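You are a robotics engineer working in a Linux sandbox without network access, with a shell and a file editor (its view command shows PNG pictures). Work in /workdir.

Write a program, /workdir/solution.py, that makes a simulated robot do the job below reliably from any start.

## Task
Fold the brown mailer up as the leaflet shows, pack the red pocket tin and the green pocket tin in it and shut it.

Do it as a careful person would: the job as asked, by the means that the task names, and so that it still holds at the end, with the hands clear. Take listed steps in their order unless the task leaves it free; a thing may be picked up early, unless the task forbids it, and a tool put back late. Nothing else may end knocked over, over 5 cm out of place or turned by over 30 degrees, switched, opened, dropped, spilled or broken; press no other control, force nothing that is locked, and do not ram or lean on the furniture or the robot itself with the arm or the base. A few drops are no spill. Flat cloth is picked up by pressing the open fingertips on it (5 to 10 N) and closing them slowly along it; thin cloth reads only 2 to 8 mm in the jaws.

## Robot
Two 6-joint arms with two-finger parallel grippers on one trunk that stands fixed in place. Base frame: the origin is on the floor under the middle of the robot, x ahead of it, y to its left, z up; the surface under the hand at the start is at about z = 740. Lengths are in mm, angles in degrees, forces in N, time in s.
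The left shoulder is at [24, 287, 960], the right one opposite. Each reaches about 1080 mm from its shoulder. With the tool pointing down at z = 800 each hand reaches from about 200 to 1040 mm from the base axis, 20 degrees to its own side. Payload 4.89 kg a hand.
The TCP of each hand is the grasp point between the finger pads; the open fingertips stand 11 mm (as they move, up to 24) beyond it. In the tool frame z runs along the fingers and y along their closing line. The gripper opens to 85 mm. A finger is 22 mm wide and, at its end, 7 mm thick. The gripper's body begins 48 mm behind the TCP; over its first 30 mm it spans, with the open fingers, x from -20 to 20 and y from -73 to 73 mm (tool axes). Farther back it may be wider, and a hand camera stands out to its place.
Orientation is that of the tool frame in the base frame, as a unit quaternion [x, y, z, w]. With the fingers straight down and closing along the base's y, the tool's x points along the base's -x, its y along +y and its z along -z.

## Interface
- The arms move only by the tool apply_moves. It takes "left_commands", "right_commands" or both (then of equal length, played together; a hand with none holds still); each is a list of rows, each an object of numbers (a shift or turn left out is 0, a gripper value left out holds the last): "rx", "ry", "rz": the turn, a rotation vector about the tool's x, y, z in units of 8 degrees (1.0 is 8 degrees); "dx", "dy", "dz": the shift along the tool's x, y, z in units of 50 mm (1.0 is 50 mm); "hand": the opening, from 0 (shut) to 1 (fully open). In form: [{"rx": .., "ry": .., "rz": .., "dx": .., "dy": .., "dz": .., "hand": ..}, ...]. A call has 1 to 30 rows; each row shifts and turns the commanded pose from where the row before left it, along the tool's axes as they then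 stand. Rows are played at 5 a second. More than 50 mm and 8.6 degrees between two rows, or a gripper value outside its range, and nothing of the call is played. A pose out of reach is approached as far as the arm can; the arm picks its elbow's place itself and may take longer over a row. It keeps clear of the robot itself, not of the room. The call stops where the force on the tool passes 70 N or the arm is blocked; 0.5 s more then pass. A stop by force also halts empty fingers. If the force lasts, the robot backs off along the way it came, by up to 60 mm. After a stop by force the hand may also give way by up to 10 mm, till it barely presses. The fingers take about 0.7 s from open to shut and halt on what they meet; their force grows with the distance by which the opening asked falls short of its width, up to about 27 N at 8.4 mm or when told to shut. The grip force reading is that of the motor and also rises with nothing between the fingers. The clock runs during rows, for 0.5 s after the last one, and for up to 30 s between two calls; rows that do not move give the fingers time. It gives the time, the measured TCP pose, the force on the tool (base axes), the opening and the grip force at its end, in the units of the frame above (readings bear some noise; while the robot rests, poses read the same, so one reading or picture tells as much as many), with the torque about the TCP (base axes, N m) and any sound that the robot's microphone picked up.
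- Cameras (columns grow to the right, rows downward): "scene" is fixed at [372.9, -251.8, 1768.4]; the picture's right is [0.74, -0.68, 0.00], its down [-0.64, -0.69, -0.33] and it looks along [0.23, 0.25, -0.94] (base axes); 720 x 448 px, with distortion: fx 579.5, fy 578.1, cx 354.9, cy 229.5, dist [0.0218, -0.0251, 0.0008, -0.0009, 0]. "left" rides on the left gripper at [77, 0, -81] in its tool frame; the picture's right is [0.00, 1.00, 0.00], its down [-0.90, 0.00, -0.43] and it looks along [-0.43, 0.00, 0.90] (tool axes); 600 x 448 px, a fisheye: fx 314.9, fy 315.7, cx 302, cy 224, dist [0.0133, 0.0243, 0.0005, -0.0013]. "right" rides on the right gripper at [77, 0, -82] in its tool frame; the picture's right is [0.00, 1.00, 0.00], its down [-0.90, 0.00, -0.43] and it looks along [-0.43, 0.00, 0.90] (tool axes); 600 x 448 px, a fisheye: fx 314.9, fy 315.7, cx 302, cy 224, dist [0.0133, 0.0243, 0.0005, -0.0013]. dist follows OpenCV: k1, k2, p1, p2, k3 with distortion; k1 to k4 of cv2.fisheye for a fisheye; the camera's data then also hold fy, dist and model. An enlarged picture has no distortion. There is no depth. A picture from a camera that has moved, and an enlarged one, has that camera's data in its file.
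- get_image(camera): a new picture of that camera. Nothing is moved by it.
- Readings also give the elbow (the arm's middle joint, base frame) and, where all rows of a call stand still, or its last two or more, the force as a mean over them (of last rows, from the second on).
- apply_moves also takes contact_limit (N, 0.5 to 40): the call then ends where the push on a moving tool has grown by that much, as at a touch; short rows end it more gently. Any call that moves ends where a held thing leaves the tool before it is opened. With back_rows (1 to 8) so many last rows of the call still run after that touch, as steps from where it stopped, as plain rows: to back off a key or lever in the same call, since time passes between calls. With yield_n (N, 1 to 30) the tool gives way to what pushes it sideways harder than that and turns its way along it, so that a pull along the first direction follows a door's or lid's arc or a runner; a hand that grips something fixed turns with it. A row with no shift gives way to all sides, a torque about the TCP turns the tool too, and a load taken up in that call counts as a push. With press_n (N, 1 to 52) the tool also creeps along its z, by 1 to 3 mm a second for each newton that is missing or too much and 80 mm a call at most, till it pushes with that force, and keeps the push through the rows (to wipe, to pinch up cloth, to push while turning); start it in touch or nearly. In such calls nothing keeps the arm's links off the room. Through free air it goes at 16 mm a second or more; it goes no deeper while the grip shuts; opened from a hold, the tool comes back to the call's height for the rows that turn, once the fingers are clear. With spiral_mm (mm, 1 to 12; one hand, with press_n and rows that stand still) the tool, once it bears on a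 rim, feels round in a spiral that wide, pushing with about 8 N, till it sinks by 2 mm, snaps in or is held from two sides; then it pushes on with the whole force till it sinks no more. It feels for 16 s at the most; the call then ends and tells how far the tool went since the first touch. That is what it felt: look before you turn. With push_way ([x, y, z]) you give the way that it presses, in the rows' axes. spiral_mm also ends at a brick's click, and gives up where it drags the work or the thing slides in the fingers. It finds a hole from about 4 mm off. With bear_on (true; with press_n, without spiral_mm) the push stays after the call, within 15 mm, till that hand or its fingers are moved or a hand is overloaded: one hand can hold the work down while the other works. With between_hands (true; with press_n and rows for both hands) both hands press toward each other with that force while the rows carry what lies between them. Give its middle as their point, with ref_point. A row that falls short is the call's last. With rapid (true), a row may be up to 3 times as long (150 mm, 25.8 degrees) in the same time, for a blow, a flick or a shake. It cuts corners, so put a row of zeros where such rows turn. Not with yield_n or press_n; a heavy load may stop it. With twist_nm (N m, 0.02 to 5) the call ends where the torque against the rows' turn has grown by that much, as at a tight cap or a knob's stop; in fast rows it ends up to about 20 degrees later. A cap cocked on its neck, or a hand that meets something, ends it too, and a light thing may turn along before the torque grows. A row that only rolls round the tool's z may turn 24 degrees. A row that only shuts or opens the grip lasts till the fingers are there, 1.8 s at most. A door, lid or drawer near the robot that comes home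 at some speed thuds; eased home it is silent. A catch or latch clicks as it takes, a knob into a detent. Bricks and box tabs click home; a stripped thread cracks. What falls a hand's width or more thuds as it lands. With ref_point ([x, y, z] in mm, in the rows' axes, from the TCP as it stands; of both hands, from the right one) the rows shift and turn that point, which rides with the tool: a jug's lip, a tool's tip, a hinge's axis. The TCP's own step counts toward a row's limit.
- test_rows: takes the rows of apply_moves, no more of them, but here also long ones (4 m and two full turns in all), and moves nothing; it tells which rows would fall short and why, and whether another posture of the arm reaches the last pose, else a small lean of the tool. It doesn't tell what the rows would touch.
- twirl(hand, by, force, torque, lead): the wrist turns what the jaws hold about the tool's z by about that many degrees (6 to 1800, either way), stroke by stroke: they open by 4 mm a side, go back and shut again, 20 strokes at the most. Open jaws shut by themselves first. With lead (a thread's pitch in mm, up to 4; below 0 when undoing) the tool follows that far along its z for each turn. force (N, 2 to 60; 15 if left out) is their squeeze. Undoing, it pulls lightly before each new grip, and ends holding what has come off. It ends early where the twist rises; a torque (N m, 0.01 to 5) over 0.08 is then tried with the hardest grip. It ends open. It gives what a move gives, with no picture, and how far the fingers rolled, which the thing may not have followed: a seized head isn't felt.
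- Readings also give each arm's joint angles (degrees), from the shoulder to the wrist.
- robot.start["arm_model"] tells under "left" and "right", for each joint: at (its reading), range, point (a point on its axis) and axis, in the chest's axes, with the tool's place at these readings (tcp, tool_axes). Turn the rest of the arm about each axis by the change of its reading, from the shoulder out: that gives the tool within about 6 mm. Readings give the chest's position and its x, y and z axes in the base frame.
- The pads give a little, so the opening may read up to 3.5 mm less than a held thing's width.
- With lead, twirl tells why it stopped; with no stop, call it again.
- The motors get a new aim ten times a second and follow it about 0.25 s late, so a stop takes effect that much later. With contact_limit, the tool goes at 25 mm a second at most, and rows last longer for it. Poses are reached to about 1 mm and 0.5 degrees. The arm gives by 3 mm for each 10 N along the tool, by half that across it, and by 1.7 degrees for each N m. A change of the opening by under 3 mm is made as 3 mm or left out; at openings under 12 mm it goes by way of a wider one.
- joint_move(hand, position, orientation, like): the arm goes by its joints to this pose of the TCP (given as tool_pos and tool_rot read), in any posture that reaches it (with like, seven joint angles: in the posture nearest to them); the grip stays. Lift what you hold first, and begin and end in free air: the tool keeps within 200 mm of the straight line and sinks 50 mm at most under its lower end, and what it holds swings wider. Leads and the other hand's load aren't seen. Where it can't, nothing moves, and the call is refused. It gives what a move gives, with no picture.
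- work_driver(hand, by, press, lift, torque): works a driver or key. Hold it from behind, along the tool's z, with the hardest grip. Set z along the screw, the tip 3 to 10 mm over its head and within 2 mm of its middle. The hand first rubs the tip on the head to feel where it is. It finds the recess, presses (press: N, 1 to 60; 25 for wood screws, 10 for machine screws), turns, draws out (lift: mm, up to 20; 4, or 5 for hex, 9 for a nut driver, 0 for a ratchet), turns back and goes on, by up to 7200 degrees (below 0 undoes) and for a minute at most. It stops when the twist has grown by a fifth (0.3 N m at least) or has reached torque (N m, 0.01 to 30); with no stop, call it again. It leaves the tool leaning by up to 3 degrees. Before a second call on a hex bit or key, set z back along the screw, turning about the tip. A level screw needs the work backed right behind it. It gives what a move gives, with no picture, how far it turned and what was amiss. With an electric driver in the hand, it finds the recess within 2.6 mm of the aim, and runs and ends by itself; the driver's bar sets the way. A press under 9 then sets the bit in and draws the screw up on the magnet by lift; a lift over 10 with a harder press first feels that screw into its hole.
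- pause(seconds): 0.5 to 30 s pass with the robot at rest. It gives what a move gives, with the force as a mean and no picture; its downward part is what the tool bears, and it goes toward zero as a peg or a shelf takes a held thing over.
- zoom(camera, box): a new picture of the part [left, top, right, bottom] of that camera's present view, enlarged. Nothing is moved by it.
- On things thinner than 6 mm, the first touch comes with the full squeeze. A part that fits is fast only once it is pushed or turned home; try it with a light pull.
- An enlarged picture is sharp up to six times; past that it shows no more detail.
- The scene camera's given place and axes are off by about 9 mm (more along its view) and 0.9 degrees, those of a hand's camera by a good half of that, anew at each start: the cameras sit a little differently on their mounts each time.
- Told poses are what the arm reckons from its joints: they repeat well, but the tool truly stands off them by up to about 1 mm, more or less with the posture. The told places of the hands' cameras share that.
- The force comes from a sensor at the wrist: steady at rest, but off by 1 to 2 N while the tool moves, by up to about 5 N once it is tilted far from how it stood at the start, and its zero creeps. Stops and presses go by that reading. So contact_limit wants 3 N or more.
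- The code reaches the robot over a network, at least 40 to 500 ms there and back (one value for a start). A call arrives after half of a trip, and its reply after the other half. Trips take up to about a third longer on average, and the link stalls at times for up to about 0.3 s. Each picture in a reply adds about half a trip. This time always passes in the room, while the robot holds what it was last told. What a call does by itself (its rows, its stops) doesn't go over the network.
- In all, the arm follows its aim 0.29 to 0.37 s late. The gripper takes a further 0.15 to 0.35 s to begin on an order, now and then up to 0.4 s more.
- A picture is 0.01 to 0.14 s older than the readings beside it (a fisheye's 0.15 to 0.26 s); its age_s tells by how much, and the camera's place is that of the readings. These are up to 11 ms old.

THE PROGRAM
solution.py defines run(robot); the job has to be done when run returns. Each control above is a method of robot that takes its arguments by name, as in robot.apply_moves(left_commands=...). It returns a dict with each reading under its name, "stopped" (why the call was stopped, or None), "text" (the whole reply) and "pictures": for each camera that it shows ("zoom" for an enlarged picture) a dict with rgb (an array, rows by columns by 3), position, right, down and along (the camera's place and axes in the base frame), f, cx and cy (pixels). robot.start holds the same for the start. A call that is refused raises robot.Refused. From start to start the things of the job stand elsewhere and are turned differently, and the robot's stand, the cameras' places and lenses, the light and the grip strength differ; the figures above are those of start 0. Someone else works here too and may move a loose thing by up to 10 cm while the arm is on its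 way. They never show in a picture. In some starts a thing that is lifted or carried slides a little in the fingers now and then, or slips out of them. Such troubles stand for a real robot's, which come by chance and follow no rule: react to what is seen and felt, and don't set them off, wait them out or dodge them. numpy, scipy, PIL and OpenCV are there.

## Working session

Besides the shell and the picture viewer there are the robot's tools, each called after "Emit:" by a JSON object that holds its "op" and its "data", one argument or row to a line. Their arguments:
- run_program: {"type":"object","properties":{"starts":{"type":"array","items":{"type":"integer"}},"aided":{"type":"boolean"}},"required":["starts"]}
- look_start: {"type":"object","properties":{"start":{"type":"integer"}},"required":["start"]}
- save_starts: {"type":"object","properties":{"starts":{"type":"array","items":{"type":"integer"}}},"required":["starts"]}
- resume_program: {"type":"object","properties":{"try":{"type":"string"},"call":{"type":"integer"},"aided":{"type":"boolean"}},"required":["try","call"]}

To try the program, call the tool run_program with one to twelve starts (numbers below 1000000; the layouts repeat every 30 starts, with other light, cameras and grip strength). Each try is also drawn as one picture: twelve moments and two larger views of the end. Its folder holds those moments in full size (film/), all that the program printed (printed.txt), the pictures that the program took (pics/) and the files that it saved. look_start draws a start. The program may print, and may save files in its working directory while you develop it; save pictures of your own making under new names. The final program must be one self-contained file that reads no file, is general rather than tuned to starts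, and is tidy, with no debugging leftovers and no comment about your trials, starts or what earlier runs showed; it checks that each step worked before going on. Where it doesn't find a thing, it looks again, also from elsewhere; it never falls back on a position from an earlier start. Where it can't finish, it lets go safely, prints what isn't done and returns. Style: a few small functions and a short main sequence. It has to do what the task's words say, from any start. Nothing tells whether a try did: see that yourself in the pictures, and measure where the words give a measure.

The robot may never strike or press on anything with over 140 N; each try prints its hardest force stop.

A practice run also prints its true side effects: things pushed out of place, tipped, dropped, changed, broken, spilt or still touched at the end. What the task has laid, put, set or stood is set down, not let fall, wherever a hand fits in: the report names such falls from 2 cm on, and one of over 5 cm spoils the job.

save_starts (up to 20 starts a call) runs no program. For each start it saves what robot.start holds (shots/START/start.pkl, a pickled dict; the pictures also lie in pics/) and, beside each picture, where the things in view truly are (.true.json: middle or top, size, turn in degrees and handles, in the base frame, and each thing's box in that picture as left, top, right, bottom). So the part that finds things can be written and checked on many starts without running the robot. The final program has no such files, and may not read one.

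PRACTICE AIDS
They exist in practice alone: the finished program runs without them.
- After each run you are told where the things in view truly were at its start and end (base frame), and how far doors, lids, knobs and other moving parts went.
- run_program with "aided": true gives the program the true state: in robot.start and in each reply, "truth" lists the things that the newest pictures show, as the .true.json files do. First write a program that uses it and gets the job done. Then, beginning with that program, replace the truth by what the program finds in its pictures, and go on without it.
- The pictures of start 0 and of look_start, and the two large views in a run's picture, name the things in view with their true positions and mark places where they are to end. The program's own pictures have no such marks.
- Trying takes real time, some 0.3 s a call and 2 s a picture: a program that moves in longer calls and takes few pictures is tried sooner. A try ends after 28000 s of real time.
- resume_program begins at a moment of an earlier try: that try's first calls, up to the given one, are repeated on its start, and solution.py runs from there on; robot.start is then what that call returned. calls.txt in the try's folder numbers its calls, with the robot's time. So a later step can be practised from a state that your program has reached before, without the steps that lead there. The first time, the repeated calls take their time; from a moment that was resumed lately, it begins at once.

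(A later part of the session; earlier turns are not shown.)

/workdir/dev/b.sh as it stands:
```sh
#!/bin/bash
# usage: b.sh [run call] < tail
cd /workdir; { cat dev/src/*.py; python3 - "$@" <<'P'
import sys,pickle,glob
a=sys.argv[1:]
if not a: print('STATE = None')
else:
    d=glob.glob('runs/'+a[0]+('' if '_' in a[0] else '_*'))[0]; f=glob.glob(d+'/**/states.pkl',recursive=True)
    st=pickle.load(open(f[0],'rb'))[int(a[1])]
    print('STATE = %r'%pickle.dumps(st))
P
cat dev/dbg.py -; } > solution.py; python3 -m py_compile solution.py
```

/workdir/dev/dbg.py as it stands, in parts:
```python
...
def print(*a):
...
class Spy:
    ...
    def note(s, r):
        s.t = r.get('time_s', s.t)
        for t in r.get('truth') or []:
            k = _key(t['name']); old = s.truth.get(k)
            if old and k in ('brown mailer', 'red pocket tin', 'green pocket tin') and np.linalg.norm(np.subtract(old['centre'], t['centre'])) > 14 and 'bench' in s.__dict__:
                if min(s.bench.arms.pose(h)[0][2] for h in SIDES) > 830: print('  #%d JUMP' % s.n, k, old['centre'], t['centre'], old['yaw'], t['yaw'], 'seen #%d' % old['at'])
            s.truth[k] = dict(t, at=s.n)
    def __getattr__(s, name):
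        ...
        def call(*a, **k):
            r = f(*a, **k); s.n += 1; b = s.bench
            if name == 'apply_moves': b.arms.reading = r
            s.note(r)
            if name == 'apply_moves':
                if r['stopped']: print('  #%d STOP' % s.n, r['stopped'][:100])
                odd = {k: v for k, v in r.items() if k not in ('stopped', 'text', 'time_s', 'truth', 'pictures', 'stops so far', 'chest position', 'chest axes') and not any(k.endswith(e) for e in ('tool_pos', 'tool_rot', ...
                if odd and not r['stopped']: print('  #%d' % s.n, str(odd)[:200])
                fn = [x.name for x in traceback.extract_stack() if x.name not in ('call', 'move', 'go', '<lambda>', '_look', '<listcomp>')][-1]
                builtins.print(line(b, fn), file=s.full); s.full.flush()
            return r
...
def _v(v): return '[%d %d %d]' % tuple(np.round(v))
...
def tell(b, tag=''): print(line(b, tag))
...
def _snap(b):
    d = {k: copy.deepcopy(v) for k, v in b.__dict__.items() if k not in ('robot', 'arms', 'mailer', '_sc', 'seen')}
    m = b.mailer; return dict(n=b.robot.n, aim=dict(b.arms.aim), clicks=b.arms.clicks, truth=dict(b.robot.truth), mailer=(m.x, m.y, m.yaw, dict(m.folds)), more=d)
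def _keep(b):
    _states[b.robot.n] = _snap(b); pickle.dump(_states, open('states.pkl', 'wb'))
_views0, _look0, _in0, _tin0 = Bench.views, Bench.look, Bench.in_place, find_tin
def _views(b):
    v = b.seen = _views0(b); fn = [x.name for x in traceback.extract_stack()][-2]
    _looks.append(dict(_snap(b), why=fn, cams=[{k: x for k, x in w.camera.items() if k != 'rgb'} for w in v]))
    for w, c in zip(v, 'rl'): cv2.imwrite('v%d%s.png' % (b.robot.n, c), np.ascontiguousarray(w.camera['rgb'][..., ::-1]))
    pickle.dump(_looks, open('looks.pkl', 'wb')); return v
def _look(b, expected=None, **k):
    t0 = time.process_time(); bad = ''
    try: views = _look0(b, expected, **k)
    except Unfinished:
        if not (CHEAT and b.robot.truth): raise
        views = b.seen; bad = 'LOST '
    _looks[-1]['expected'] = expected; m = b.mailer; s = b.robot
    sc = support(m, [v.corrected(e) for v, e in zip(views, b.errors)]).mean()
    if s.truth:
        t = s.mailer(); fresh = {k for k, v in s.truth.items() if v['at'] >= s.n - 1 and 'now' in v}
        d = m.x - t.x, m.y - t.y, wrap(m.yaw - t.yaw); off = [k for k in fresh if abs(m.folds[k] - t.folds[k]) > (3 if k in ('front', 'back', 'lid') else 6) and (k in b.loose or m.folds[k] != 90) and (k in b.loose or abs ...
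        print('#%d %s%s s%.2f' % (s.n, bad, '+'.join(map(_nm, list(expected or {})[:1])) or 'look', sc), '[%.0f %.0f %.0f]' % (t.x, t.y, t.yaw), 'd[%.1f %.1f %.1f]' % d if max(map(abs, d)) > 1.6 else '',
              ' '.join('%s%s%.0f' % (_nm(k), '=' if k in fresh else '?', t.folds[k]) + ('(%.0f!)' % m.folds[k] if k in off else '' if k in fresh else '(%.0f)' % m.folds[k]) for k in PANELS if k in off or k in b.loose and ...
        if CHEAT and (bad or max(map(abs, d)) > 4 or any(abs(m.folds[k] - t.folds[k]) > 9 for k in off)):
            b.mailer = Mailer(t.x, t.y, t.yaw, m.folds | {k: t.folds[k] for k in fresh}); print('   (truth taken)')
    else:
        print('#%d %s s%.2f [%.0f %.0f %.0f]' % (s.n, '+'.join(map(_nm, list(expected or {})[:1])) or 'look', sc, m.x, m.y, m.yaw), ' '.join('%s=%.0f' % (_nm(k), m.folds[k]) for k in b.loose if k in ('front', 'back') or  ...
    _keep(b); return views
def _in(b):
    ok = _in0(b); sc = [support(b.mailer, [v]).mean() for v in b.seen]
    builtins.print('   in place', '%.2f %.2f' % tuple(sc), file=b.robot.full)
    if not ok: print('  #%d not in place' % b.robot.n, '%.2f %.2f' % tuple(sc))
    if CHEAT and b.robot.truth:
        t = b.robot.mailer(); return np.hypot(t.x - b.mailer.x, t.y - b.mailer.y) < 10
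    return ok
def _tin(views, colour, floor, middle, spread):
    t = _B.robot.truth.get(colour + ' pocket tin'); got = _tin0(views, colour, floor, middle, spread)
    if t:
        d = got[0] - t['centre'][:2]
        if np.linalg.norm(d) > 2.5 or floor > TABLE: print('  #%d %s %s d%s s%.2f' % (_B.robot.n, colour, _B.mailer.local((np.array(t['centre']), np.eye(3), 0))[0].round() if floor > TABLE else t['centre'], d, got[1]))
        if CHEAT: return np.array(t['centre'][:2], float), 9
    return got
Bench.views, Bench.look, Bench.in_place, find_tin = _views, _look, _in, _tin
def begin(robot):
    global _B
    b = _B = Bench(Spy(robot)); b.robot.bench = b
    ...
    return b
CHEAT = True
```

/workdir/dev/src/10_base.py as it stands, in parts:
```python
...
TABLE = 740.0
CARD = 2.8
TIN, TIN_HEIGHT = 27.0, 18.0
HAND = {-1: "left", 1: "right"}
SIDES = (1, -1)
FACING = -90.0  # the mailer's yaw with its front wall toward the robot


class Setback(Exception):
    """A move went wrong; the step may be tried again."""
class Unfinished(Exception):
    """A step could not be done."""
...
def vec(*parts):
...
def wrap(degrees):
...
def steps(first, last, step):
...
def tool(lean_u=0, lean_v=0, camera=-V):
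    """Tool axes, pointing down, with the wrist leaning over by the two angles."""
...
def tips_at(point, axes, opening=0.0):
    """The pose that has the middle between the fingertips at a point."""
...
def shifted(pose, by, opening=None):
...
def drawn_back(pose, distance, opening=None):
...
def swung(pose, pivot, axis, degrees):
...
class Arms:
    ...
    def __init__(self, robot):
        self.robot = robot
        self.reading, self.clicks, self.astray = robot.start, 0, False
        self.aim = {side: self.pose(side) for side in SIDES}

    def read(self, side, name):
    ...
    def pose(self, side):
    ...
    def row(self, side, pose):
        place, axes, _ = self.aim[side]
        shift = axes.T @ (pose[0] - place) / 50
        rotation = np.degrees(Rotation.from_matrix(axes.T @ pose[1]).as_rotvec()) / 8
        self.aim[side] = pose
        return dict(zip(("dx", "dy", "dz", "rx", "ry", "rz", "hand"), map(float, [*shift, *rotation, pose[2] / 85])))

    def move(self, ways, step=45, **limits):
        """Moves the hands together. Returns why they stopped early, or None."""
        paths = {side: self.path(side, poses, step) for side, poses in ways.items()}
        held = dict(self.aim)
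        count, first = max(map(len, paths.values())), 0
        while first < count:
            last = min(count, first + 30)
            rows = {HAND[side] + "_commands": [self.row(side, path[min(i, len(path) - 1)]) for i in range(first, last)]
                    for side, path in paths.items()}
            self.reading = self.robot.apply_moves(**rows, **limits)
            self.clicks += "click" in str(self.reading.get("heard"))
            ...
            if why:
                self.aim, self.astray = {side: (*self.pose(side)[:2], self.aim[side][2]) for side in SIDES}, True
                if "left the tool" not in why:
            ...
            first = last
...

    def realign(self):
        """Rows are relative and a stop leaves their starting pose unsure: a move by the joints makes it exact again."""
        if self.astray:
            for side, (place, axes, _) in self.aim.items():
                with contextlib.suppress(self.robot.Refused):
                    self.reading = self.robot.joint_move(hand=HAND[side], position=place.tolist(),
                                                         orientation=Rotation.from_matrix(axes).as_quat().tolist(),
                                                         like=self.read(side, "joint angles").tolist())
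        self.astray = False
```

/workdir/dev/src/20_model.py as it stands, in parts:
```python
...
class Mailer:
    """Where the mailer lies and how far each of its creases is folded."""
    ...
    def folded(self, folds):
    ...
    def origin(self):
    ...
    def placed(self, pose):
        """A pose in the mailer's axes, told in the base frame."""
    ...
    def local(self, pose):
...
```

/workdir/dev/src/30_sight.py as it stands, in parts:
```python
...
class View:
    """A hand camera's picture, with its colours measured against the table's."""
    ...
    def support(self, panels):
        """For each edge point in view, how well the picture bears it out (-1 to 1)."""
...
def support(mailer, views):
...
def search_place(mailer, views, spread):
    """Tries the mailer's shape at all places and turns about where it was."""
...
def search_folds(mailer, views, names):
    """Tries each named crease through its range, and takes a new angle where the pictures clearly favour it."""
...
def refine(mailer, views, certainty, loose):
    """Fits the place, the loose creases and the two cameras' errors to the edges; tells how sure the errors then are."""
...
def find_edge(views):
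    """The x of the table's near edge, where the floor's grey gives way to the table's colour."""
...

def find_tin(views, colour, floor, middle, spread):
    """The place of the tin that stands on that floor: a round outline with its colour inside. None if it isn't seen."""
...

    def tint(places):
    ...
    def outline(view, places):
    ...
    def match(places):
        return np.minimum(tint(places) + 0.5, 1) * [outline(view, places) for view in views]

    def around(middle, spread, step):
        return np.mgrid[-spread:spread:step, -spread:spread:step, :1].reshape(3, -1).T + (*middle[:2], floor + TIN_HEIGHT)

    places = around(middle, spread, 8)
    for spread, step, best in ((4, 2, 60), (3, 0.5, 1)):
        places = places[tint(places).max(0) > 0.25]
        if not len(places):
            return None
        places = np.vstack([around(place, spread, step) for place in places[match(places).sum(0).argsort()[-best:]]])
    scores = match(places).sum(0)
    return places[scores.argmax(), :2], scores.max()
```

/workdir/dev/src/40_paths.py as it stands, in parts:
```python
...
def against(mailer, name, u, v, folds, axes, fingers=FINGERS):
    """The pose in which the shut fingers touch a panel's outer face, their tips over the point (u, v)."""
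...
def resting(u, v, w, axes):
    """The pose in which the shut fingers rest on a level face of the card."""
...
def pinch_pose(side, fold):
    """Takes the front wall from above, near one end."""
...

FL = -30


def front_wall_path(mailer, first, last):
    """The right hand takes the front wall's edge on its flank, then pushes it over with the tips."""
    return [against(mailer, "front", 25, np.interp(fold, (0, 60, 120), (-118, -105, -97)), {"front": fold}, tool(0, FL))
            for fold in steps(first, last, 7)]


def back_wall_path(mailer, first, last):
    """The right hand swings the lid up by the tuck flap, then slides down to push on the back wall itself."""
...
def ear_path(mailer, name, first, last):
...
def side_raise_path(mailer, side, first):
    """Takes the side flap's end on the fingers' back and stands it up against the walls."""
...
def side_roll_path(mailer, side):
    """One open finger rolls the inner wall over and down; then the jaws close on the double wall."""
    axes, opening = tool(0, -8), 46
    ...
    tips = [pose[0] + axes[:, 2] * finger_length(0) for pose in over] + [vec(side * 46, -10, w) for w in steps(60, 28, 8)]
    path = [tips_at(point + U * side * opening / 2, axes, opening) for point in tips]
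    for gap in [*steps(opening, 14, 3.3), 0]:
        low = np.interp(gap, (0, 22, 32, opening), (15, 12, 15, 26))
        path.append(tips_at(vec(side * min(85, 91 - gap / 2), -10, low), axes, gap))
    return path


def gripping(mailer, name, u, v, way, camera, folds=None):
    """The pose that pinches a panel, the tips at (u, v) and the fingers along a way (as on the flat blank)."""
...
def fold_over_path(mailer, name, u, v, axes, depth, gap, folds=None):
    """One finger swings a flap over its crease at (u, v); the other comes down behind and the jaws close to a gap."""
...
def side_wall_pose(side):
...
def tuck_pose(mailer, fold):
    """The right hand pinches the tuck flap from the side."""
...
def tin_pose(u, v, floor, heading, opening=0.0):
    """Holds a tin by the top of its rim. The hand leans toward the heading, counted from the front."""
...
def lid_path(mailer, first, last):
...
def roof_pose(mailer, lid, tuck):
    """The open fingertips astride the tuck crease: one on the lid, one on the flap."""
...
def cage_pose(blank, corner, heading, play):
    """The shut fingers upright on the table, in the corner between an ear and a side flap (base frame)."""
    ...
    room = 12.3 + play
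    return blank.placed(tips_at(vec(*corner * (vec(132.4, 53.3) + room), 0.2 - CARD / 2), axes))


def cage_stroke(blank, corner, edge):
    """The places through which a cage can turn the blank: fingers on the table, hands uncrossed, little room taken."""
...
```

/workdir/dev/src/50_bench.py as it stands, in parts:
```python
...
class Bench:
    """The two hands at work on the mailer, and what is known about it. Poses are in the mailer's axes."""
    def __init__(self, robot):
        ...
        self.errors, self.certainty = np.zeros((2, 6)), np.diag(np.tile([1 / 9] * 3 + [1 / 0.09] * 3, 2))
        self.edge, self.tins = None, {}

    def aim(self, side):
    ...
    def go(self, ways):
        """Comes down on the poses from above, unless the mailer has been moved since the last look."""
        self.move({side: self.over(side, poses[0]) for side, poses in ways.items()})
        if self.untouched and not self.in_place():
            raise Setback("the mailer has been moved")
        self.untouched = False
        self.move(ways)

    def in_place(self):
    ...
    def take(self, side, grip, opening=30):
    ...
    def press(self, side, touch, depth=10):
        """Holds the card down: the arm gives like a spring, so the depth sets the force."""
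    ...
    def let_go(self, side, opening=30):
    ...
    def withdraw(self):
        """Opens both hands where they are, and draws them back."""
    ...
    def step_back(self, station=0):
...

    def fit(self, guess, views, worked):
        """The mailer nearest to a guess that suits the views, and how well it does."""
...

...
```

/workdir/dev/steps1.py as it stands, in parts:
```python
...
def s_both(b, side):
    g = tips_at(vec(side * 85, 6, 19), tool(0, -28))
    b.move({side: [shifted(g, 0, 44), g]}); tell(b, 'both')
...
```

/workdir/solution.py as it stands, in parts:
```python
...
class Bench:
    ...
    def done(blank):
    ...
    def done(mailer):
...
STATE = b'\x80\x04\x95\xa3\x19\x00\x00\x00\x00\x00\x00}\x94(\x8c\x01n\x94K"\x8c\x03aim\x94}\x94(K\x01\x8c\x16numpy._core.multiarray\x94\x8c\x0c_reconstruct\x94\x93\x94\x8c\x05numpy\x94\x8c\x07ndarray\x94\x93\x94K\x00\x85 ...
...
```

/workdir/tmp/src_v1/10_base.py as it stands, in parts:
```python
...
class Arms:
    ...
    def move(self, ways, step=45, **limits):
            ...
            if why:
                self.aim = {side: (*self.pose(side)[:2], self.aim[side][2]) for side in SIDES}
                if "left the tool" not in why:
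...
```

```bash
cd /workdir; python3 - <<'E'
def sub(p,a,b):
    s=open(p).read(); assert s.count(a)==1,(p,a,s.count(a)); open(p,'w').write(s.replace(a,b))
B,S,P,H='dev/src/10_base.py','dev/src/30_sight.py','dev/src/40_paths.py','dev/src/50_bench.py'
sub(B,'self.reading, self.clicks, self.astray = robot.start, 0, False','self.reading, self.clicks = robot.start, 0')
sub(B,'self.aim, self.astray = {side: (*self.pose(side)[:2], self.aim[side][2]) for side in SIDES}, True','self.aim = {side: (*self.pose(side)[:2], self.aim[side][2]) for side in SIDES}')
s=open(B).read(); i=s.index('    def realign')
open(B,'w').write(s[:i]+'''    def realign(self):
        """Rows are relative, so their errors add up; a move by the joints makes the aim exact again."""
        for side, (place, axes, _) in self.aim.items():
            with contextlib.suppress(self.robot.Refused):
                self.reading = self.robot.joint_move(hand=HAND[side], position=place.tolist(),
                                                     orientation=Rotation.from_matrix(axes).as_quat().tolist(),
                                                     like=self.read(side, "joint angles").tolist())

''')
sub(B,'[*shift, *rotation, pose[2] / 85]','[*shift, *rotation, np.clip(pose[2] / 85, 0, 1)]')
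sub(S,'def find_tin(views, colour, floor, middle, spread):','def find_tin(views, colour, floor, middle, spread):')
sub(S,'''    def around(middle, spread, step):
        return np.mgrid[-spread:spread:step, -spread:spread:step, :1].reshape(3, -1).T + (*middle[:2], floor + TIN_HEIGHT)

    places = around(middle, spread, 8)
    for spread, step, best in ((4, 2, 60), (3, 0.5, 1)):
        places = places[tint(places).max(0) > 0.25]
        if not len(places):
            return None
        places = np.vstack([around(place, spread, step) for place in places[match(places).sum(0).argsort()[-best:]]])
    scores = match(places).sum(0)
    return places[scores.argmax(), :2], scores.max()
''','''    def around(place, x, y, step):
        return np.mgrid[-x:x:step, -y:y:step, :1].reshape(3, -1).T + (*place[:2], floor + TIN_HEIGHT)

    places = around(middle, *spread, 8)
    for reach, step, best in ((4, 2, 60), (3, 0.5, 1)):
        places = places[tint(places).max(0) > 0.25]
        if not len(places):
            return None
        places = np.vstack([around(place, reach, reach, step) for place in places[match(places).argsort()[-best:]]])
    scores = match(places)
    return places[scores.argmax(), :2] if scores.max() > 0.45 else None
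''')
sub(S,'return np.minimum(tint(places) + 0.5, 1) * [outline(view, places) for view in views]','return (np.minimum(tint(places) + 0.5, 1) * [outline(view, places) for view in views]).sum(0)')
sub(P,'''FL = -30


''','')
sub(P,'tool(0, FL)','tool(0, -28)')
sub(P,'''rolls the inner wall over and down; then the jaws close on the double wall."""''','''rolls the inner wall over and down."""''')
sub(P,'''    path = [tips_at(point + U * side * opening / 2, axes, opening) for point in tips]
    for gap in [*steps(opening, 14, 3.3), 0]:
        low = np.interp(gap, (0, 22, 32, opening), (15, 12, 15, 26))
        path.append(tips_at(vec(side * min(85, 91 - gap / 2), -10, low), axes, gap))
    return path
''','''    return [tips_at(point + U * side * opening / 2, axes, opening) for point in tips]


def side_clamp_path(side):
    """The jaws close on the double wall, the inner finger low down on it."""
    return [tips_at(vec(side * min(85, 91 - gap / 2), -10, np.interp(gap, (0, 22, 32, 46), (15, 12, 15, 26))), tool(0, -8), gap)
            for gap in (*steps(46, 14, 3.3), 0)]
''')
s=open(H).read(); i=s.index('    def fit(')
open(H,'w').write(s[:i]+'''    def fit(self, guess, worked):
        """The mailer nearest to a guess that suits the last views, and how well it does."""
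        if self.loose:
            guess = search_folds(refine(guess, self.seen, self.certainty, [])[0], self.seen, worked)
        mailer, errors, certainty = refine(guess, self.seen, self.certainty, self.loose)
        return support(mailer, list(map(View.corrected, self.seen, errors))).mean(), mailer, errors, certainty

    def look(self, expected=None, station=0):
        """Steps back and finds the mailer anew. Expected: the angles that the creases just worked should have."""
        expected = expected or {}
        self.loose += [name for name in expected if name not in self.loose]
        guesses = [self.mailer.folded(expected), self.mailer][:1 + bool(expected)]
        for more in range(STATIONS):
            self.step_back((station + more) % STATIONS)
            self.seen = self.views()
            for wide in (False, True):
                places = [place for guess in guesses for place in search_place(guess, self.seen, 190)] if wide else guesses
                score, *found = max((self.fit(place, expected) for place in places), key=lambda fit: fit[0])
                if score > (0.5 if any(guesses[0].folds.values()) else 0.75):
                    self.mailer, self.errors, self.certainty = found
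                    self.untouched = True
                    return
        raise Unfinished("making out the mailer")

''')
sub(H,'self.edge, self.tins = None, {}','self.seen, self.edge, self.tins = [], None, {}')
sub(B,'SIDES = (1, -1)\n','SIDES = (1, -1)\nSTATIONS = 3\n')
E
cat > dev/src/60_steps.py <<'E'

# ---------------------------------------------------------------- getting ready

def achieve(bench, what, work, done, expected=None, tries=4):
    """Works till the job is seen to be as it should be. Each new try is checked from another station."""
    for count in range(tries):
        if done(bench.mailer):
            return
        try:
            work(count)
        except Setback as setback:
            print(f"{what}: {setback}")
            bench.withdraw()
        bench.look(expected, 0)
    if not done(bench.mailer):
        raise Unfinished(what)


def survey(bench):
    """Finds the blank, the table's edge and the tins. The flat blank also shows how the cameras sit."""
    views = []
    for station in (0, 1, 2, 0):
        bench.look(station=station)
        views += bench.seen
    bench.certainty = 1e7 * np.eye(12)
    bench.edge = find_edge(list(map(View.corrected, views, itertools.cycle(bench.errors))))
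    if bench.edge is None:
        raise Unfinished("making out the table's edge")
    locate_tins(bench, "red", "green")


def locate_tins(bench, *colours):
    """Looks the table over from all stations."""
    views = []
    for station in range(STATIONS):
        bench.step_back(station)
        views += bench.views()
    for colour in colours:
        bench.tins[colour] = find_tin(views, colour, TABLE, (bench.edge + 280, 0), (250, 560))
        if bench.tins[colour] is None:
            raise Unfinished(f"finding the {colour} tin")


def tin_on_table(bench, place):
    """The grip on a tin that stands there. Close to the mailer, the hand leans away from it."""
    u, v, _ = bench.mailer.local((vec(*place, TABLE), np.eye(3), 0))[0]
    return tin_pose(u, v, -CARD / 2, np.sign(u) * 90 if np.hypot(u, v) < 170 else wrap(FACING - bench.mailer.yaw))


def holds_tin(bench, side):
    return abs(bench.pose(side)[2] - 2 * TIN) < 5


def carry_tin(bench, side, path, **limits):
    bench.move({side: path}, **limits)
    if not holds_tin(bench, side):
        raise Setback("the tin is not in the jaws")


def pick_up(bench, colour):
    """Looks at the tin from close by, and takes it once it is seen where the hand is aimed."""
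    side = -1 if bench.tins[colour][1] > 0 else 1
    for _ in range(3):
        hover = drawn_back(tin_on_table(bench, bench.tins[colour]), 90, 85)
        bench.move({side: bench.over(side, hover) + [hover]})
        place = find_tin(bench.views(), colour, TABLE, bench.tins[colour], (120, 120))
        if place is None:
            break
        moved, bench.tins[colour] = np.linalg.norm(place - bench.tins[colour]), place
        if moved < 12:
            grip = tin_on_table(bench, place)
            carry_tin(bench, side, [drawn_back(grip, 25, 85), shifted(grip, 0, 85), grip])
            return side
    raise Setback("the tin is not where it was")


def clear_tin(bench, colour):
    """Sets a tin aside where it lies in the way of the blank or of the hands."""
    way = np.linspace(bench.mailer.origin[:2], (bench.edge + 110, 0), 10)
    other, = (place for name, place in bench.tins.items() if name != colour)

    def clear(place):
        return abs(place[1]) > 335 and np.linalg.norm(way - place, axis=1).min() > 320 and np.linalg.norm(place - other) > 120

    def set_aside(count):
        if count:
            locate_tins(bench, colour)
        side = pick_up(bench, colour)
        spots = np.mgrid[bench.edge + 80:bench.edge + 300:10, -480:481:10].reshape(2, -1).T
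        spot = min(filter(clear, spots), key=lambda place: np.linalg.norm(place - bench.tins[colour]))
        down = tin_on_table(bench, spot)
        carry_tin(bench, side, [shifted(bench.aim(side), 12 * W), shifted(down, 12 * W)], step=25)
        carry_tin(bench, side, [down], step=4)
        bench.let_go(side, 85)
        bench.tins[colour] = spot

    achieve(bench, f"setting the {colour} tin aside", set_aside, lambda _: clear(bench.tins[colour]))


def drag_blank(bench):
    """Cages the blank between two fingers and takes it toward its place at the table's edge."""
    blank = bench.mailer
    corner, places = max(((corner, cage_stroke(blank, corner, bench.edge)) for corner in itertools.product(SIDES, SIDES)),
                         key=lambda stroke: (len(stroke[1]), -cage_pose(blank, stroke[0], 0, 0)[0][1]))
    way = np.linspace((blank.x, blank.y), (places[0].x, places[0].y), 2 + int(np.linalg.norm(places[0].origin - blank.origin) / 12))
    heading = wrap(FACING - places[len(places) // 2].yaw) // 90 * 90 + 45
    places = [Mailer(x, y, blank.yaw) for x, y in way] + places

    def cage(places, play):
        return {side: [blank.local(cage_pose(place, np.multiply(side, corner), heading, play)) for place in places] for side in SIDES}

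    bench.go({side: [shifted(pose, height * W) for height in (15, 15, 8, 3, 0)] for side, (pose,) in cage([blank], 9).items()})
    bench.move(cage(places, 1.2), contact_limit=20)
    bench.move(cage(places[-1:], 5))


def carry_back(bench):
    """Takes the mailer by its front wall and slides it to its working place on the table."""
    grip = pinch_pose(-1, bench.mailer.folds["front"])
    bench.take(-1, grip)
    bench.move({-1: [bench.mailer.local(Mailer(bench.edge + 117, 0, FACING).placed(shifted(grip, W)))]}, step=15)
    bench.let_go(-1)


def settle(bench):
    """The flat blank belongs at the table's edge; once its front wall is up, a little farther in."""
    def at(depth, play):
        return lambda mailer: (abs(mailer.x - bench.edge - depth) < play and abs(mailer.y) < 40
                               and abs(wrap(mailer.yaw - FACING)) < 8)

    if bench.mailer.folds["front"] < 40:
        achieve(bench, "bringing the blank to the table's edge", lambda _: drag_blank(bench), at(80, 11), tries=6)
    elif bench.mailer.folds["lid"] < 20:
        achieve(bench, "sliding the mailer to its working place", lambda _: carry_back(bench), at(117, 20))


def fold(bench, what, work, least, expected):
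    """Folds the first of the expected creases till it rests beyond the least angle."""
    def settled_work(count):
        settle(bench)
        work(count)

    name = next(iter(expected))
    achieve(bench, what, settled_work, lambda mailer: mailer.folds[name] > least, expected)


# ---------------------------------------------------------------- the walls

def fold_front_wall(bench):
    """The front wall stands out over the table's edge, so a finger gets under it."""
    mailer = bench.mailer
    path, back = front_wall_path(mailer, max(-3, mailer.folds["front"] - 12), 160), front_wall_path(mailer, 160, 66)
    bench.press(-1, resting(-45, 22, 0, tool(-15, 10)))
    bench.go({1: [shifted(path[0], vec(0, -15, -3))] * 2 + path})
    bench.robot.pause(seconds=20)
    bench.move({1: back + [shifted(back[-1], vec(0, -10, 20))]})


def get_under(bench, side, pose, heel, degrees):
    """One hand tips the mailer by its front wall; the other slides a finger under the side that comes up."""
    grip = pinch_pose(-side, bench.mailer.folds["front"])
    bench.take(-side, grip)
    bench.move({-side: [swung(grip, vec(-side * heel, 0, 0), V, -side * degrees)]})
    bench.go({side: [shifted(pose, side * 40 * U)]})
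    bench.move({side: [pose]}, step=20)
    bench.move({-side: [shifted(grip, -2 * W)]})


def lift_lid(bench):
    mailer = bench.mailer
    path, back = back_wall_path(mailer, 7.5, 85), back_wall_path(mailer, 85, 25)
    get_under(bench, 1, path[0], 131, 14)
    bench.let_go(-1)
    bench.press(-1, resting(-40, 20, 0, tool(-15, -15)))
    bench.move({1: path + back + [shifted(back[-1], 70 * U)]})


def fold_back_wall(bench):
    mailer = bench.mailer
    path, back = back_wall_path(mailer, mailer.folds["back"] - 8, 163), back_wall_path(mailer, 70, 163)[::-1]
    bench.press(-1, resting(-150, 20, 0, tool(-25, 0, -U)))
    bench.go({1: [shifted(path[0], 40 * U)] + path})
    bench.robot.pause(seconds=30)
    bench.move({1: back + [shifted(back[-1], 70 * U)]})


def fold_ear(bench, name, count):
    mailer, side = bench.mailer, name[1]
    path, back = ear_path(mailer, name, mailer.folds[name] - 14, 172), ear_path(mailer, name, 172, 75)
    bench.press(-side, resting(-side * 15, -10, 0, tool(-side * 15, -8)))
    bench.go({side: [shifted(path[0], side * 40 * U)] + path})
    bench.robot.pause(seconds=1 + 8 * count)
    bench.move({side: back + [drawn_back(back[-1], 80)]})


def raise_side(bench, side):
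    """Stands the side flap up against the ears; it springs about half way back."""
    path = side_raise_path(bench.mailer, side, 15)
    get_under(bench, side, path[0], 88, 9)
    bench.move({side: path + path[:2:-1] + [drawn_back(path[3], 40)]})
    bench.let_go(-side)


def square_walls(bench, side):
    """The other hand keeps the front wall upright; this one sets the back wall upright by its ear."""
    mailer, ear = bench.mailer, ("back ear", side)
    front = [pinch_pose(-side, fold) for fold in steps(mailer.folds["front"], 88, 4)]
    back = [gripping(mailer, ear, side * 112, 82, (-side * 0.45, -1), -V, {"back": fold, ear: 88})
            for fold in steps(mailer.folds["back"], 88, 4)]
    bench.take(-side, front[0])
    bench.move({-side: front + [shifted(front[-1], -2 * W)]})
    bench.take(side, back[0])
    bench.move({side: back})
    bench.let_go(side)


def rolled(mailer, side):
    return mailer.folds["outer", side] > 80 and mailer.folds["top", side] > 60


def lock_side(bench, side):
    """Rolls the side flap over the ears, clamps it and drags the inner wall down till its tab clicks home."""
    mailer, clicks, clamp = bench.mailer, bench.arms.clicks, side_clamp_path(side)
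    if rolled(mailer, -side):
        bench.take(-side, side_wall_pose(-side))
    elif not rolled(mailer, side):
        square_walls(bench, side)
    if rolled(mailer, side):
        bench.go({side: clamp})
    else:
        path = side_raise_path(mailer, side, mailer.folds["outer", side] - 12)
        bench.go({side: [shifted(path[0], side * 30 * U)] + path + side_roll_path(mailer, side) + clamp})
    if bench.pose(side)[2] < 13:
        bench.move({side: [shifted(clamp[-1], -depth * W) for depth in steps(6, 26, 2)]})
    bench.let_go(side)
    if bench.arms.clicks > clicks or rolled(mailer, side):
        bench.press(side, resting(side * 83.5, -10, 63, tool(side * 8, -8)), 13)
    bench.withdraw()


def fold_walls(bench):
    fold(bench, "folding the front wall", lambda _: fold_front_wall(bench), 84,
         {"front": 89} | {("front ear", side): -22 for side in SIDES})
    fold(bench, "lifting the lid", lambda _: lift_lid(bench), 22, {"back": 33})
    fold(bench, "folding the back wall", lambda _: fold_back_wall(bench), 85,
         {"back": 90, "front": 80} | {("back ear", side): -10 for side in SIDES})


def fold_ears(bench):
    for side, wall in itertools.product(SIDES, ("front", "back")):
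        ear = f"{wall} ear", side
        fold(bench, f"folding the {HAND[side]} {wall} ear", lambda count: fold_ear(bench, ear, count), 77, {ear: 88, wall: 77})


def fold_sides(bench):
    for side in SIDES:
        fold(bench, f"raising the {HAND[side]} wall", lambda _: raise_side(bench, side), 20, {("outer", side): 40})
    for side in SIDES:
        clicks = bench.arms.clicks
        square = dict.fromkeys([(name, side) for name in ("outer", "top", "inner", "front ear", "back ear")] + ["front", "back"], 90.0)
        settle(bench)
        achieve(bench, f"locking the {HAND[side]} wall", lambda _: lock_side(bench, side),
                lambda mailer: rolled(mailer, side) and bench.arms.clicks > clicks, square)
        bench.mailer, bench.loose = bench.mailer.folded(square), [name for name in bench.loose if name not in square]


# ---------------------------------------------------------------- the tins

def tin_inside(bench, colour):
    """Where in the mailer the last look shows the tin (u, v), or None."""
    place = find_tin(bench.seen, colour, TABLE + CARD, bench.mailer.origin, (32, 60))
    return None if place is None else bench.mailer.local((vec(*place, TABLE), np.eye(3), 0))[0][:2]


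def put_tin(bench, colour, goal, heading, count):
    """Carries the tin low to the mailer's side, and lifts it only to get over the wall."""
    settle(bench)
    if count:
        locate_tins(bench, colour)
    side = pick_up(bench, colour)
    taken = bench.aim(side)
    beside = tin_pose(side * 175, 0, 12, heading)
    over, down = (tin_pose(*goal, CARD / 2 + height, heading) for height in (70, 0))
    try:
        carry_tin(bench, side, [shifted(taken, 12 * W), beside], step=25)
        bench.check_place()
        carry_tin(bench, side, [shifted(beside, 60 * W), over, shifted(down, 25 * W)], step=25)
        carry_tin(bench, side, [down], step=5)
    except Setback:
        if holds_tin(bench, side):
            bench.move({side: bench.over(side, taken) + [shifted(taken, 15 * W), shifted(taken, 5 * W), taken]})
        raise
    bench.let_go(side, 61)


def make_room(bench, colour):
    """Slides a packed tin toward the nearer end of the mailer."""
    place = tin_inside(bench, colour)
    if place is None:
        raise Setback("the tin is not in sight")
    side = 1 if place[0] > 0 else -1
    behind, ahead = (tips_at(vec(u, place[1], 12), tool(0, -12)) for u in (place[0] - side * 50, side))
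    bench.go({side: [behind]})
    bench.move({side: [ahead, shifted(ahead, -side * 6 * U)]}, step=10)


def pack_tins(bench):
    def packed(colour, aside=0):
        place = tin_inside(bench, colour)
        return place is not None and abs(place[0]) >= aside

    achieve(bench, "packing the red tin", lambda count: put_tin(bench, "red", (-13, -2), 0, count), lambda _: packed("red"))
    achieve(bench, "making room for the green tin", lambda _: make_room(bench, "red"), lambda _: packed("red", 30))
    end = np.sign(tin_inside(bench, "red")[0])
    achieve(bench, "packing the green tin", lambda count: put_tin(bench, "green", (-end * 23, 12), end * 30, count),
            lambda _: packed("green"))


# ---------------------------------------------------------------- the lid

def fold_tuck(bench, count):
    mailer, peak = bench.mailer, 140 + 8 * count
    bench.take(-1, side_wall_pose(-1))
    bench.take(1, tuck_pose(mailer, mailer.folds["tuck"]), 50)
    bench.move({1: [tuck_pose(mailer, fold) for fold in (*steps(mailer.folds["tuck"], peak, 8), *steps(peak, 80, 8))]})
    bench.let_go(1)
    bench.let_go(-1)


def fold_wing(bench, side, count):
    path = fold_over_path(bench.mailer, ("wing", side), side * 77, 174, tool(side * 70, 0, W), 30, 0)
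    bench.take(-side, side_wall_pose(-side))
    bench.go({side: [drawn_back(shifted(path[0], 15 * V), 60), shifted(path[0], 15 * V)] + path})
    bench.robot.pause(seconds=1 + 9 * count)
    bench.let_go(side, 85)
    bench.let_go(-side)


def hold_down(bench):
    bench.press(-1, resting(-85, -10, 63, tool(-55, -8)))


def lower_lid(bench):
    """Creases the lid's hinge, and so starts the wings between the side walls."""
    hold_down(bench)
    path = lid_path(bench.mailer, bench.mailer.folds["lid"] - 8, 80)
    bench.go({1: [shifted(path[0], 15 * V)] + path + lid_path(bench.mailer, 80, 30)})


def tuck_in(bench):
    """The jaws bend the tuck flap in behind the front wall; then they open, and one finger presses the lid home."""
    mailer = bench.mailer
    bend = [roof_pose(mailer, *folds) for folds in (
        (mailer.folds["lid"], mailer.folds["tuck"]), (44, 82), (47, 96), (50, 106), (52, 114), (57, 114), (62, 112))]
    shut = [roof_pose(mailer, lid, np.interp(lid, (62, 72, 80, 96), (112, 80, 62, 45))) for lid in steps(64, 96, 2)]
    wide = bend[0][2] + 8
    hold_down(bench)
    bench.go({1: [drawn_back(bend[0], 40, wide), shifted(bend[0], 0, wide)] + bend})
    bench.move({1: shut})
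    bench.robot.pause(seconds=15)
    bench.move({1: [drawn_back(shut[-1], 50)]})


def press_lid(bench):
    mailer = bench.mailer
    hold_down(bench)
    bench.go({1: [against(mailer, "lid", 0, 198, {"lid": fold}, tool(10, -5)) for fold in steps(mailer.folds["lid"] - 10, 98, 4)]})
    bench.robot.pause(seconds=30)


def shut_lid(bench):
    fold(bench, "folding the tuck flap", lambda count: fold_tuck(bench, count), 58, {"tuck": 70})
    for side in SIDES:
        fold(bench, f"folding the {HAND[side]} wing", lambda count: fold_wing(bench, side, count), 85, {("wing", side): 94})
    fold(bench, "lowering the lid", lambda _: lower_lid(bench), 28, {"lid": 40})
    fold(bench, "tucking the flap in", lambda _: tuck_in(bench), 58, {"lid": 91, "tuck": 89})
    fold(bench, "pressing the lid shut", lambda _: press_lid(bench), 86, {"lid": 91, "tuck": 89})
E
python3 - <<'E'
def sub(p,a,b):
    s=open(p).read(); assert s.count(a)==1,(p,a,s.count(a)); open(p,'w').write(s.replace(a,b))
H='/workdir/dev/src/50_bench.py'
sub(H,'''        if self.untouched and not self.in_place():
            raise Setback("the mailer has been moved")
        self.untouched = False
        self.move(ways)
''','''        self.check_place()
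        self.move(ways)

    def check_place(self):
        untouched, self.untouched = self.untouched, False
        if untouched and not self.in_place():
            raise Setback("the mailer has been moved")
''')
D='/workdir/dev/dbg.py'
sub(D,"v = b.seen = _views0(b)","v = b._last = _views0(b)")
sub(D,"'_sc', 'seen')","'_sc', 'seen', '_last')")
sub(D,"def _look(b, expected=None, **k):","def _look(b, expected=None, station=0):")
sub(D,"try: views = _look0(b, expected, **k)","try: _look0(b, expected, station); views = b.seen")
sub(D,"for v in b.seen]\n    builtins","for v in b._last]\n    builtins")
s=open(D).read(); i=s.index('def _tin('); j=s.index('Bench.views, Bench.look, Bench.in_place, find_tin = _views')
s=s[:i]+'''def _tin(views, colour, floor, middle, spread):
    t = _B.robot.truth.get(colour + ' pocket tin'); got = _tin0(views, colour, floor, middle, spread)
    if t:
        there = (t['centre'][2] > 750.5) == (floor > TABLE); d = None if got is None else got - t['centre'][:2]
        msg = '  #%d %s %s d%s' % (_B.robot.n, colour, _v(_B.robot.mailer().local((np.array(t['centre']), np.eye(3), 0))[0]) if floor > TABLE else t['centre'], d)
        if (there if got is None else np.linalg.norm(d) > (9 if len(views) > 2 else 3) or floor > TABLE) and msg != _said[0]: print(msg)
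        _said[0] = msg
    return got
_said = ['']
'''+s[j:]
s=s.replace("_keep(b); return views","_keep(b)").replace("CHEAT = True","CHEAT = False")
s=s.replace("if old and k in ('brown mailer', 'red pocket tin', 'green pocket tin') and","if old and k in ('brown mailer', 'red pocket tin', 'green pocket tin') and t['centre'][2] < 760 and")
s=s.replace("            if name == 'apply_moves':\n                if r['stopped']","            if name == 'joint_move' and r['stopped']: print('  #%d JM' % s.n, r['stopped'][:80])\n            if name == 'apply_moves':\n                if r['stopped']")
s=s.replace("    return b\nCHEAT","        b.seen = b.views()\n    return b\nCHEAT")
open(D,'w').write(s)
E
cat > dev/tail.py <<'E'
def run(robot):
    b = begin(robot)
    try:
        if not STATE:
            survey(b); print('edge', b.edge)
        if b.mailer.folds['front'] < 40:
            for colour in b.tins: clear_tin(b, colour)
        if b.mailer.folds['front ear', 1] < 40: fold_walls(b)
        if b.mailer.folds['outer', 1] < 15: fold_ears(b)
        if any(b.mailer.folds['outer', s] != 90 for s in SIDES): fold_sides(b)
        if b.mailer.folds['tuck'] < 40: pack_tins(b)
        shut_lid(b); print('DONE')
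    except (Unfinished, Setback) as e: print('FAILED', e)
    except Exception:
        print(traceback.format_exc()[-400:])
    if b.robot.truth: tell(b, 'end')
E
dev/b.sh 039_start8 331 < dev/tail.py
```

```text
(no output)
```

Emit:
{"op": "resume_program", "data": {
  "try": "039_start8",
  "call": 338,
  "aided": true
}}

```text
start 8: the program ran to its end; ended at 808 s after 27 calls; force stops 1, the hardest at 109 N; side effects: none; picture: runs/040_start8/film.png
truly, at the start (base frame, mm): brown mailer middle [554.0, 1.0, 741.0], turned -127.0 degrees; red pocket tin middle [744.0, 230.0, 749.0], turned -80.0 degrees; brown mailer inside top [557.0, -1.0, 743.0], turned -127.0 degrees; green pocket tin middle [615.0, -408.0, 749.0], turned 18.0 degrees; brown mailer left front ear middle [553.0, 136.0, 741.0], turned to -0.0 degrees (shut 90.0, open 0.0); brown mailer right lid wing middle [625.0, -178.0, 741.0], turned to 0.0 degrees (shut 90.0, open 0.0); brown mailer left outer wall middle [626.0, 97.0, 741.0], turned to -0.0 degrees (shut 90.0, open 0.0); brown mailer front wall middle [488.0, 51.0, 741.0], turned to 0.0 degrees (shut 90.0, open 0.0); brown mailer left wall top middle [647.0, 125.0, 741.0], turned to -0.0 degrees (shut 90.0, open 0.0); brown mailer left inner wall middle [667.0, 152.0, 741.0], turned to -0.0 degrees (shut 90.0, open 0.0); brown mailer tuck flap middle [748.0, -144.0, 741.0], turned to -0.0 degrees (shut 90.0, open 0.0); brown mailer lid middle [685.0, -98.0, 741.0], turned to -0.0 degrees (shut 90.0, open 0.0); brown mailer right back ear middle [555.0, -134.0, 741.0], turned to 0.0 degrees (shut 90.0, open 0.0); brown mailer left back ear middle [684.0, 38.0, 741.0], turned to 0.0 degrees (shut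 90.0, open 0.0); brown mailer back wall middle [620.0, -49.0, 741.0], turned to -0.0 degrees (shut 90.0, open 0.0); brown mailer right front ear middle [424.0, -36.0, 741.0], turned to -0.0 degrees (shut 90.0, open 0.0)
truly, at the end (base frame, mm): brown mailer middle [421.0, -101.0, 741.0], turned -97.0 degrees; red pocket tin middle [445.0, -52.0, 752.0], turned -79.0 degrees; brown mailer inside top [425.0, -102.0, 743.0], turned -97.0 degrees; green pocket tin middle [617.0, -401.0, 749.0], turned 16.0 degrees; brown mailer tuck flap middle [466.0, -106.0, 932.0], turned to 1.0 degrees (shut 90.0, open 0.0); brown mailer lid middle [470.0, -107.0, 854.0], turned to 1.4 degrees (shut 90.0, open 0.0); brown mailer right lid wing middle [458.0, -206.0, 854.0], turned to 0.6 degrees (shut 90.0, open 0.0); brown mailer right wall top middle [411.0, -186.0, 805.0], turned to 81.7 degrees (shut 90.0, open 0.0); brown mailer left lid wing middle [481.0, -7.0, 854.0], turned to 1.4 degrees (shut 90.0, open 0.0); brown mailer back wall middle [472.0, -107.0, 773.0], turned to 90.9 degrees (shut 90.0, open 0.0); brown mailer right inner wall middle [412.0, -182.0, 775.0], turned to 97.6 degrees (shut 90.0, open 0.0); brown mailer right outer wall middle [411.0, -189.0, 773.0], turned to 89.6 degrees (shut 90.0, open 0.0); brown mailer left wall top middle [431.0, -17.0, 805.0], turned to 82.0 degrees (shut 90.0, open 0.0); brown mailer right front ear middle [383.0, -182.0, 772.0], turned to 89.5 degrees (shut 90.0, open 0.0); brown mailer front wall middle [370.0, -95.0, 773.0], turned to 89.5 degrees (shut 90.0, open 0.0); brown mailer left inner wall middle [431.0, -20.0, 775.0], turned to 97.2 degrees (shut 90.0, open 0.0)
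truly, parts that move: brown mailer left front ear turns from 90 (shut) to 0 (open) degrees: -0 at the start, -37.6 to 169.1 on the way, 89.5 at the end; brown mailer right lid wing turns from 90 (shut) to 0 (open) degrees: 0 at the start, 0 to 3.8 on the way, 0.6 at the end; brown mailer left outer wall turns from 90 (shut) to 0 (open) degrees: -0 at the start, -0.1 to 90.5 on the way, 89.6 at the end; brown mailer front wall turns from 90 (shut) to 0 (open) degrees: 0 at the start, 0 to 149.2 on the way, 89.5 at the end; brown mailer left wall top turns from 90 (shut) to 0 (open) degrees: -0 at the start, -0.4 to 82 on the way, 82 at the end; brown mailer left inner wall turns from 90 (shut) to 0 (open) degrees: -0 at the start, -0 to 109.7 on the way, 97.2 at the end; brown mailer tuck flap turns from 90 (shut) to 0 (open) degrees: -0 at the start, -0 to 1.4 on the way, 1 at the end; brown mailer lid turns from 90 (shut) to 0 (open) degrees: -0 at the start, -3.5 to 3.6 on the way, 1.4 at the end
```

```bash
cd /workdir; cat runs/040_start8/log.txt | cut -c1-250; head -3 runs/040_start8/calls.txt; wc -l runs/040_start8/calls.txt; cut -c1-250 runs/040_start8/full.txt | head -8; ls runs/040_start8
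```

```text
  #338 not in place -0.35 -0.39
locking the right wall: the mailer has been moved
  #339 {'right hand out of reach, approached as far as the arm can': 'row 4 (row 4: joint 3 at its end (1 is at the shoulder); short by 30.0 mm and 3.0 degrees)'}
FAILED making out the mailer
#358 end | [421 -101 741] y-97 t0 FEl?90 oL?90 fr=90 tL=82 iL?97 BEr=90 BEl?90 ba=91 FEr=90 oR=90 tR=82 iR=98 | L[1 -1 1] e[0 0 0] w0 R[1 0 0] e[0 0 0] w0
1 2.5 s apply_moves
2 3.8 s pause
3 4.1 s get_image
365 runs/040_start8/calls.txt
#335 take | [421 -101 741] y-97 t0 FEl=90 oL=90 fr=90 tL=82 iL=97 BEr?90 BEl=90 ba=91 FEr?90 oR?90 tR=82 iR?98 | L[0 -2 0] e[2 2 1] w30 R[0 0 0] e[471 283 29] w0
   in place -0.35 -0.39
#339 let_go | [421 -101 741] y-97 t0 FEl=90 oL=90 fr=90 tL=82 iL=97 BEr?90 BEl=90 ba=91 FEr?90 oR?90 tR=82 iR?98 | L[0 -1 1] e[1 2 1] w30 R[1 0 0] e[7 127 19] w20
#340 let_go | [421 -101 741] y-97 t0 FEl=90 oL=90 fr=90 tL=82 iL=97 BEr?90 BEl=90 ba=91 FEr?90 oR?90 tR=82 iR?98 | L[-1 -1 0] e[0 1 0] w50 R[1 0 0] e[0 0 0] w20
#341 step_back | [421 -101 741] y-97 t0 FEl?90 oL?90 fr=90 tL=82 iL?97 BEr=90 BEl?90 ba=91 FEr=90 oR=90 tR=82 iR=98 | L[1 -1 1] e[1 0 1] w0 R[0 1 0] e[-1 0 2] w0
#347 step_back | [421 -101 741] y-97 t0 FEl?90 oL?90 fr=90 tL=82 iL=97 BEr=90 BEl?90 ba=91 FEr?90 oR=90 tR=82 iR=98 | L[0 -1 0] e[0 0 0] w0 R[1 0 0] e[0 0 0] w0
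#353 step_back | [421 -101 741] y-97 t0 FEl?90 oL?90 fr=90 tL=82 iL?97 BEr=90 BEl?90 ba=91 FEr=90 oR=90 tR=82 iR=98 | L[1 -1 1] e[0 0 0] w0 R[1 0 0] e[0 0 0] w0
calls.txt
film
film.png
full.txt
log.txt
looks.pkl
pics
printed.txt
solution.py
v334l.png
v334r.png
v338l.png
v338r.png
v346l.png
v346r.png
v352l.png
v352r.png
v358l.png
v358r.png
```

View /workdir/runs/040_start8/film.png

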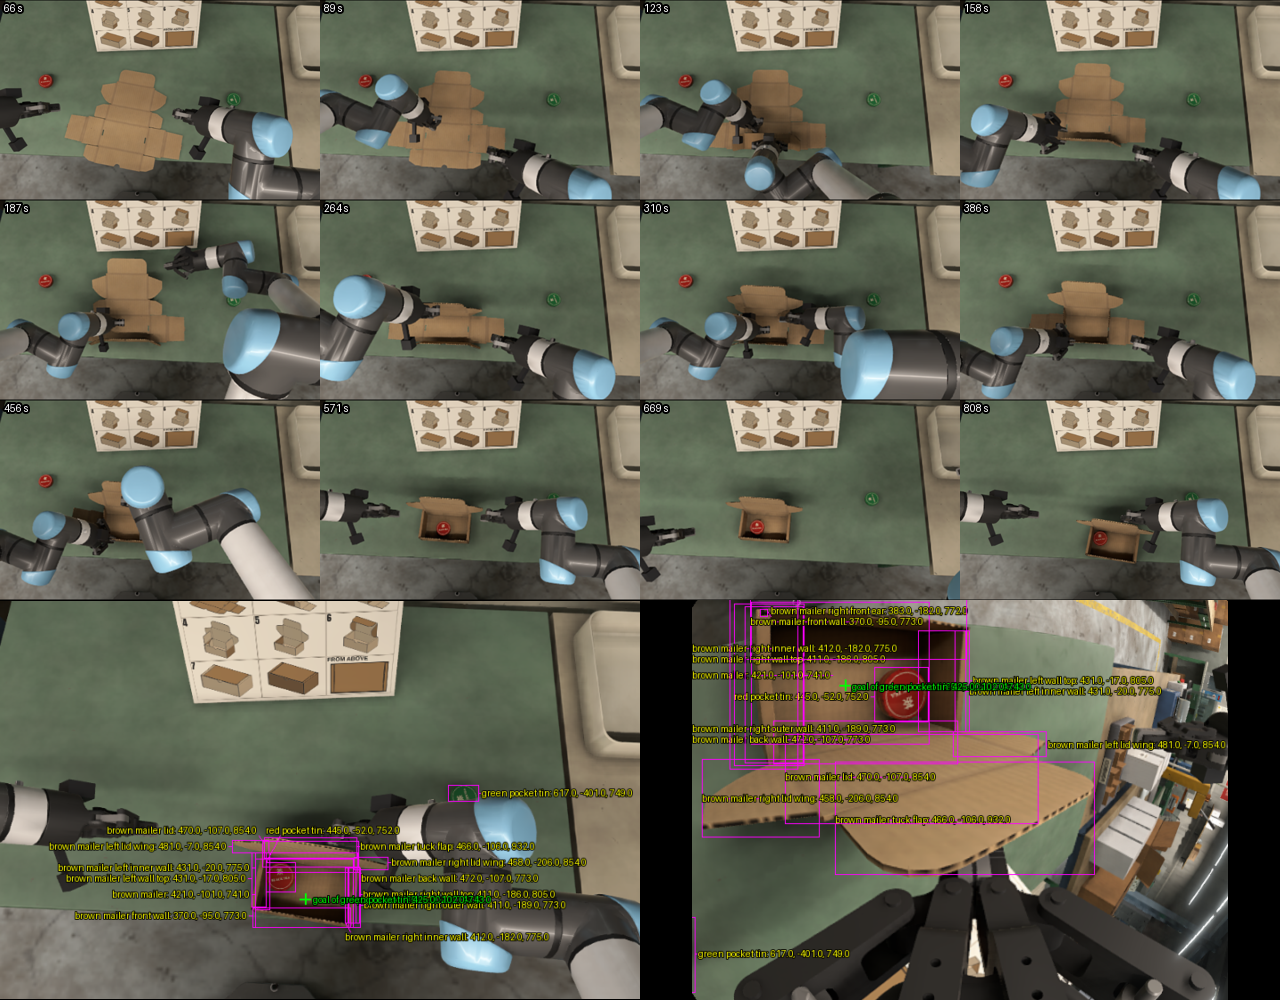

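```bash
cd /workdir; dev/b.sh < dev/tail.py
```

```text
(no output)
```

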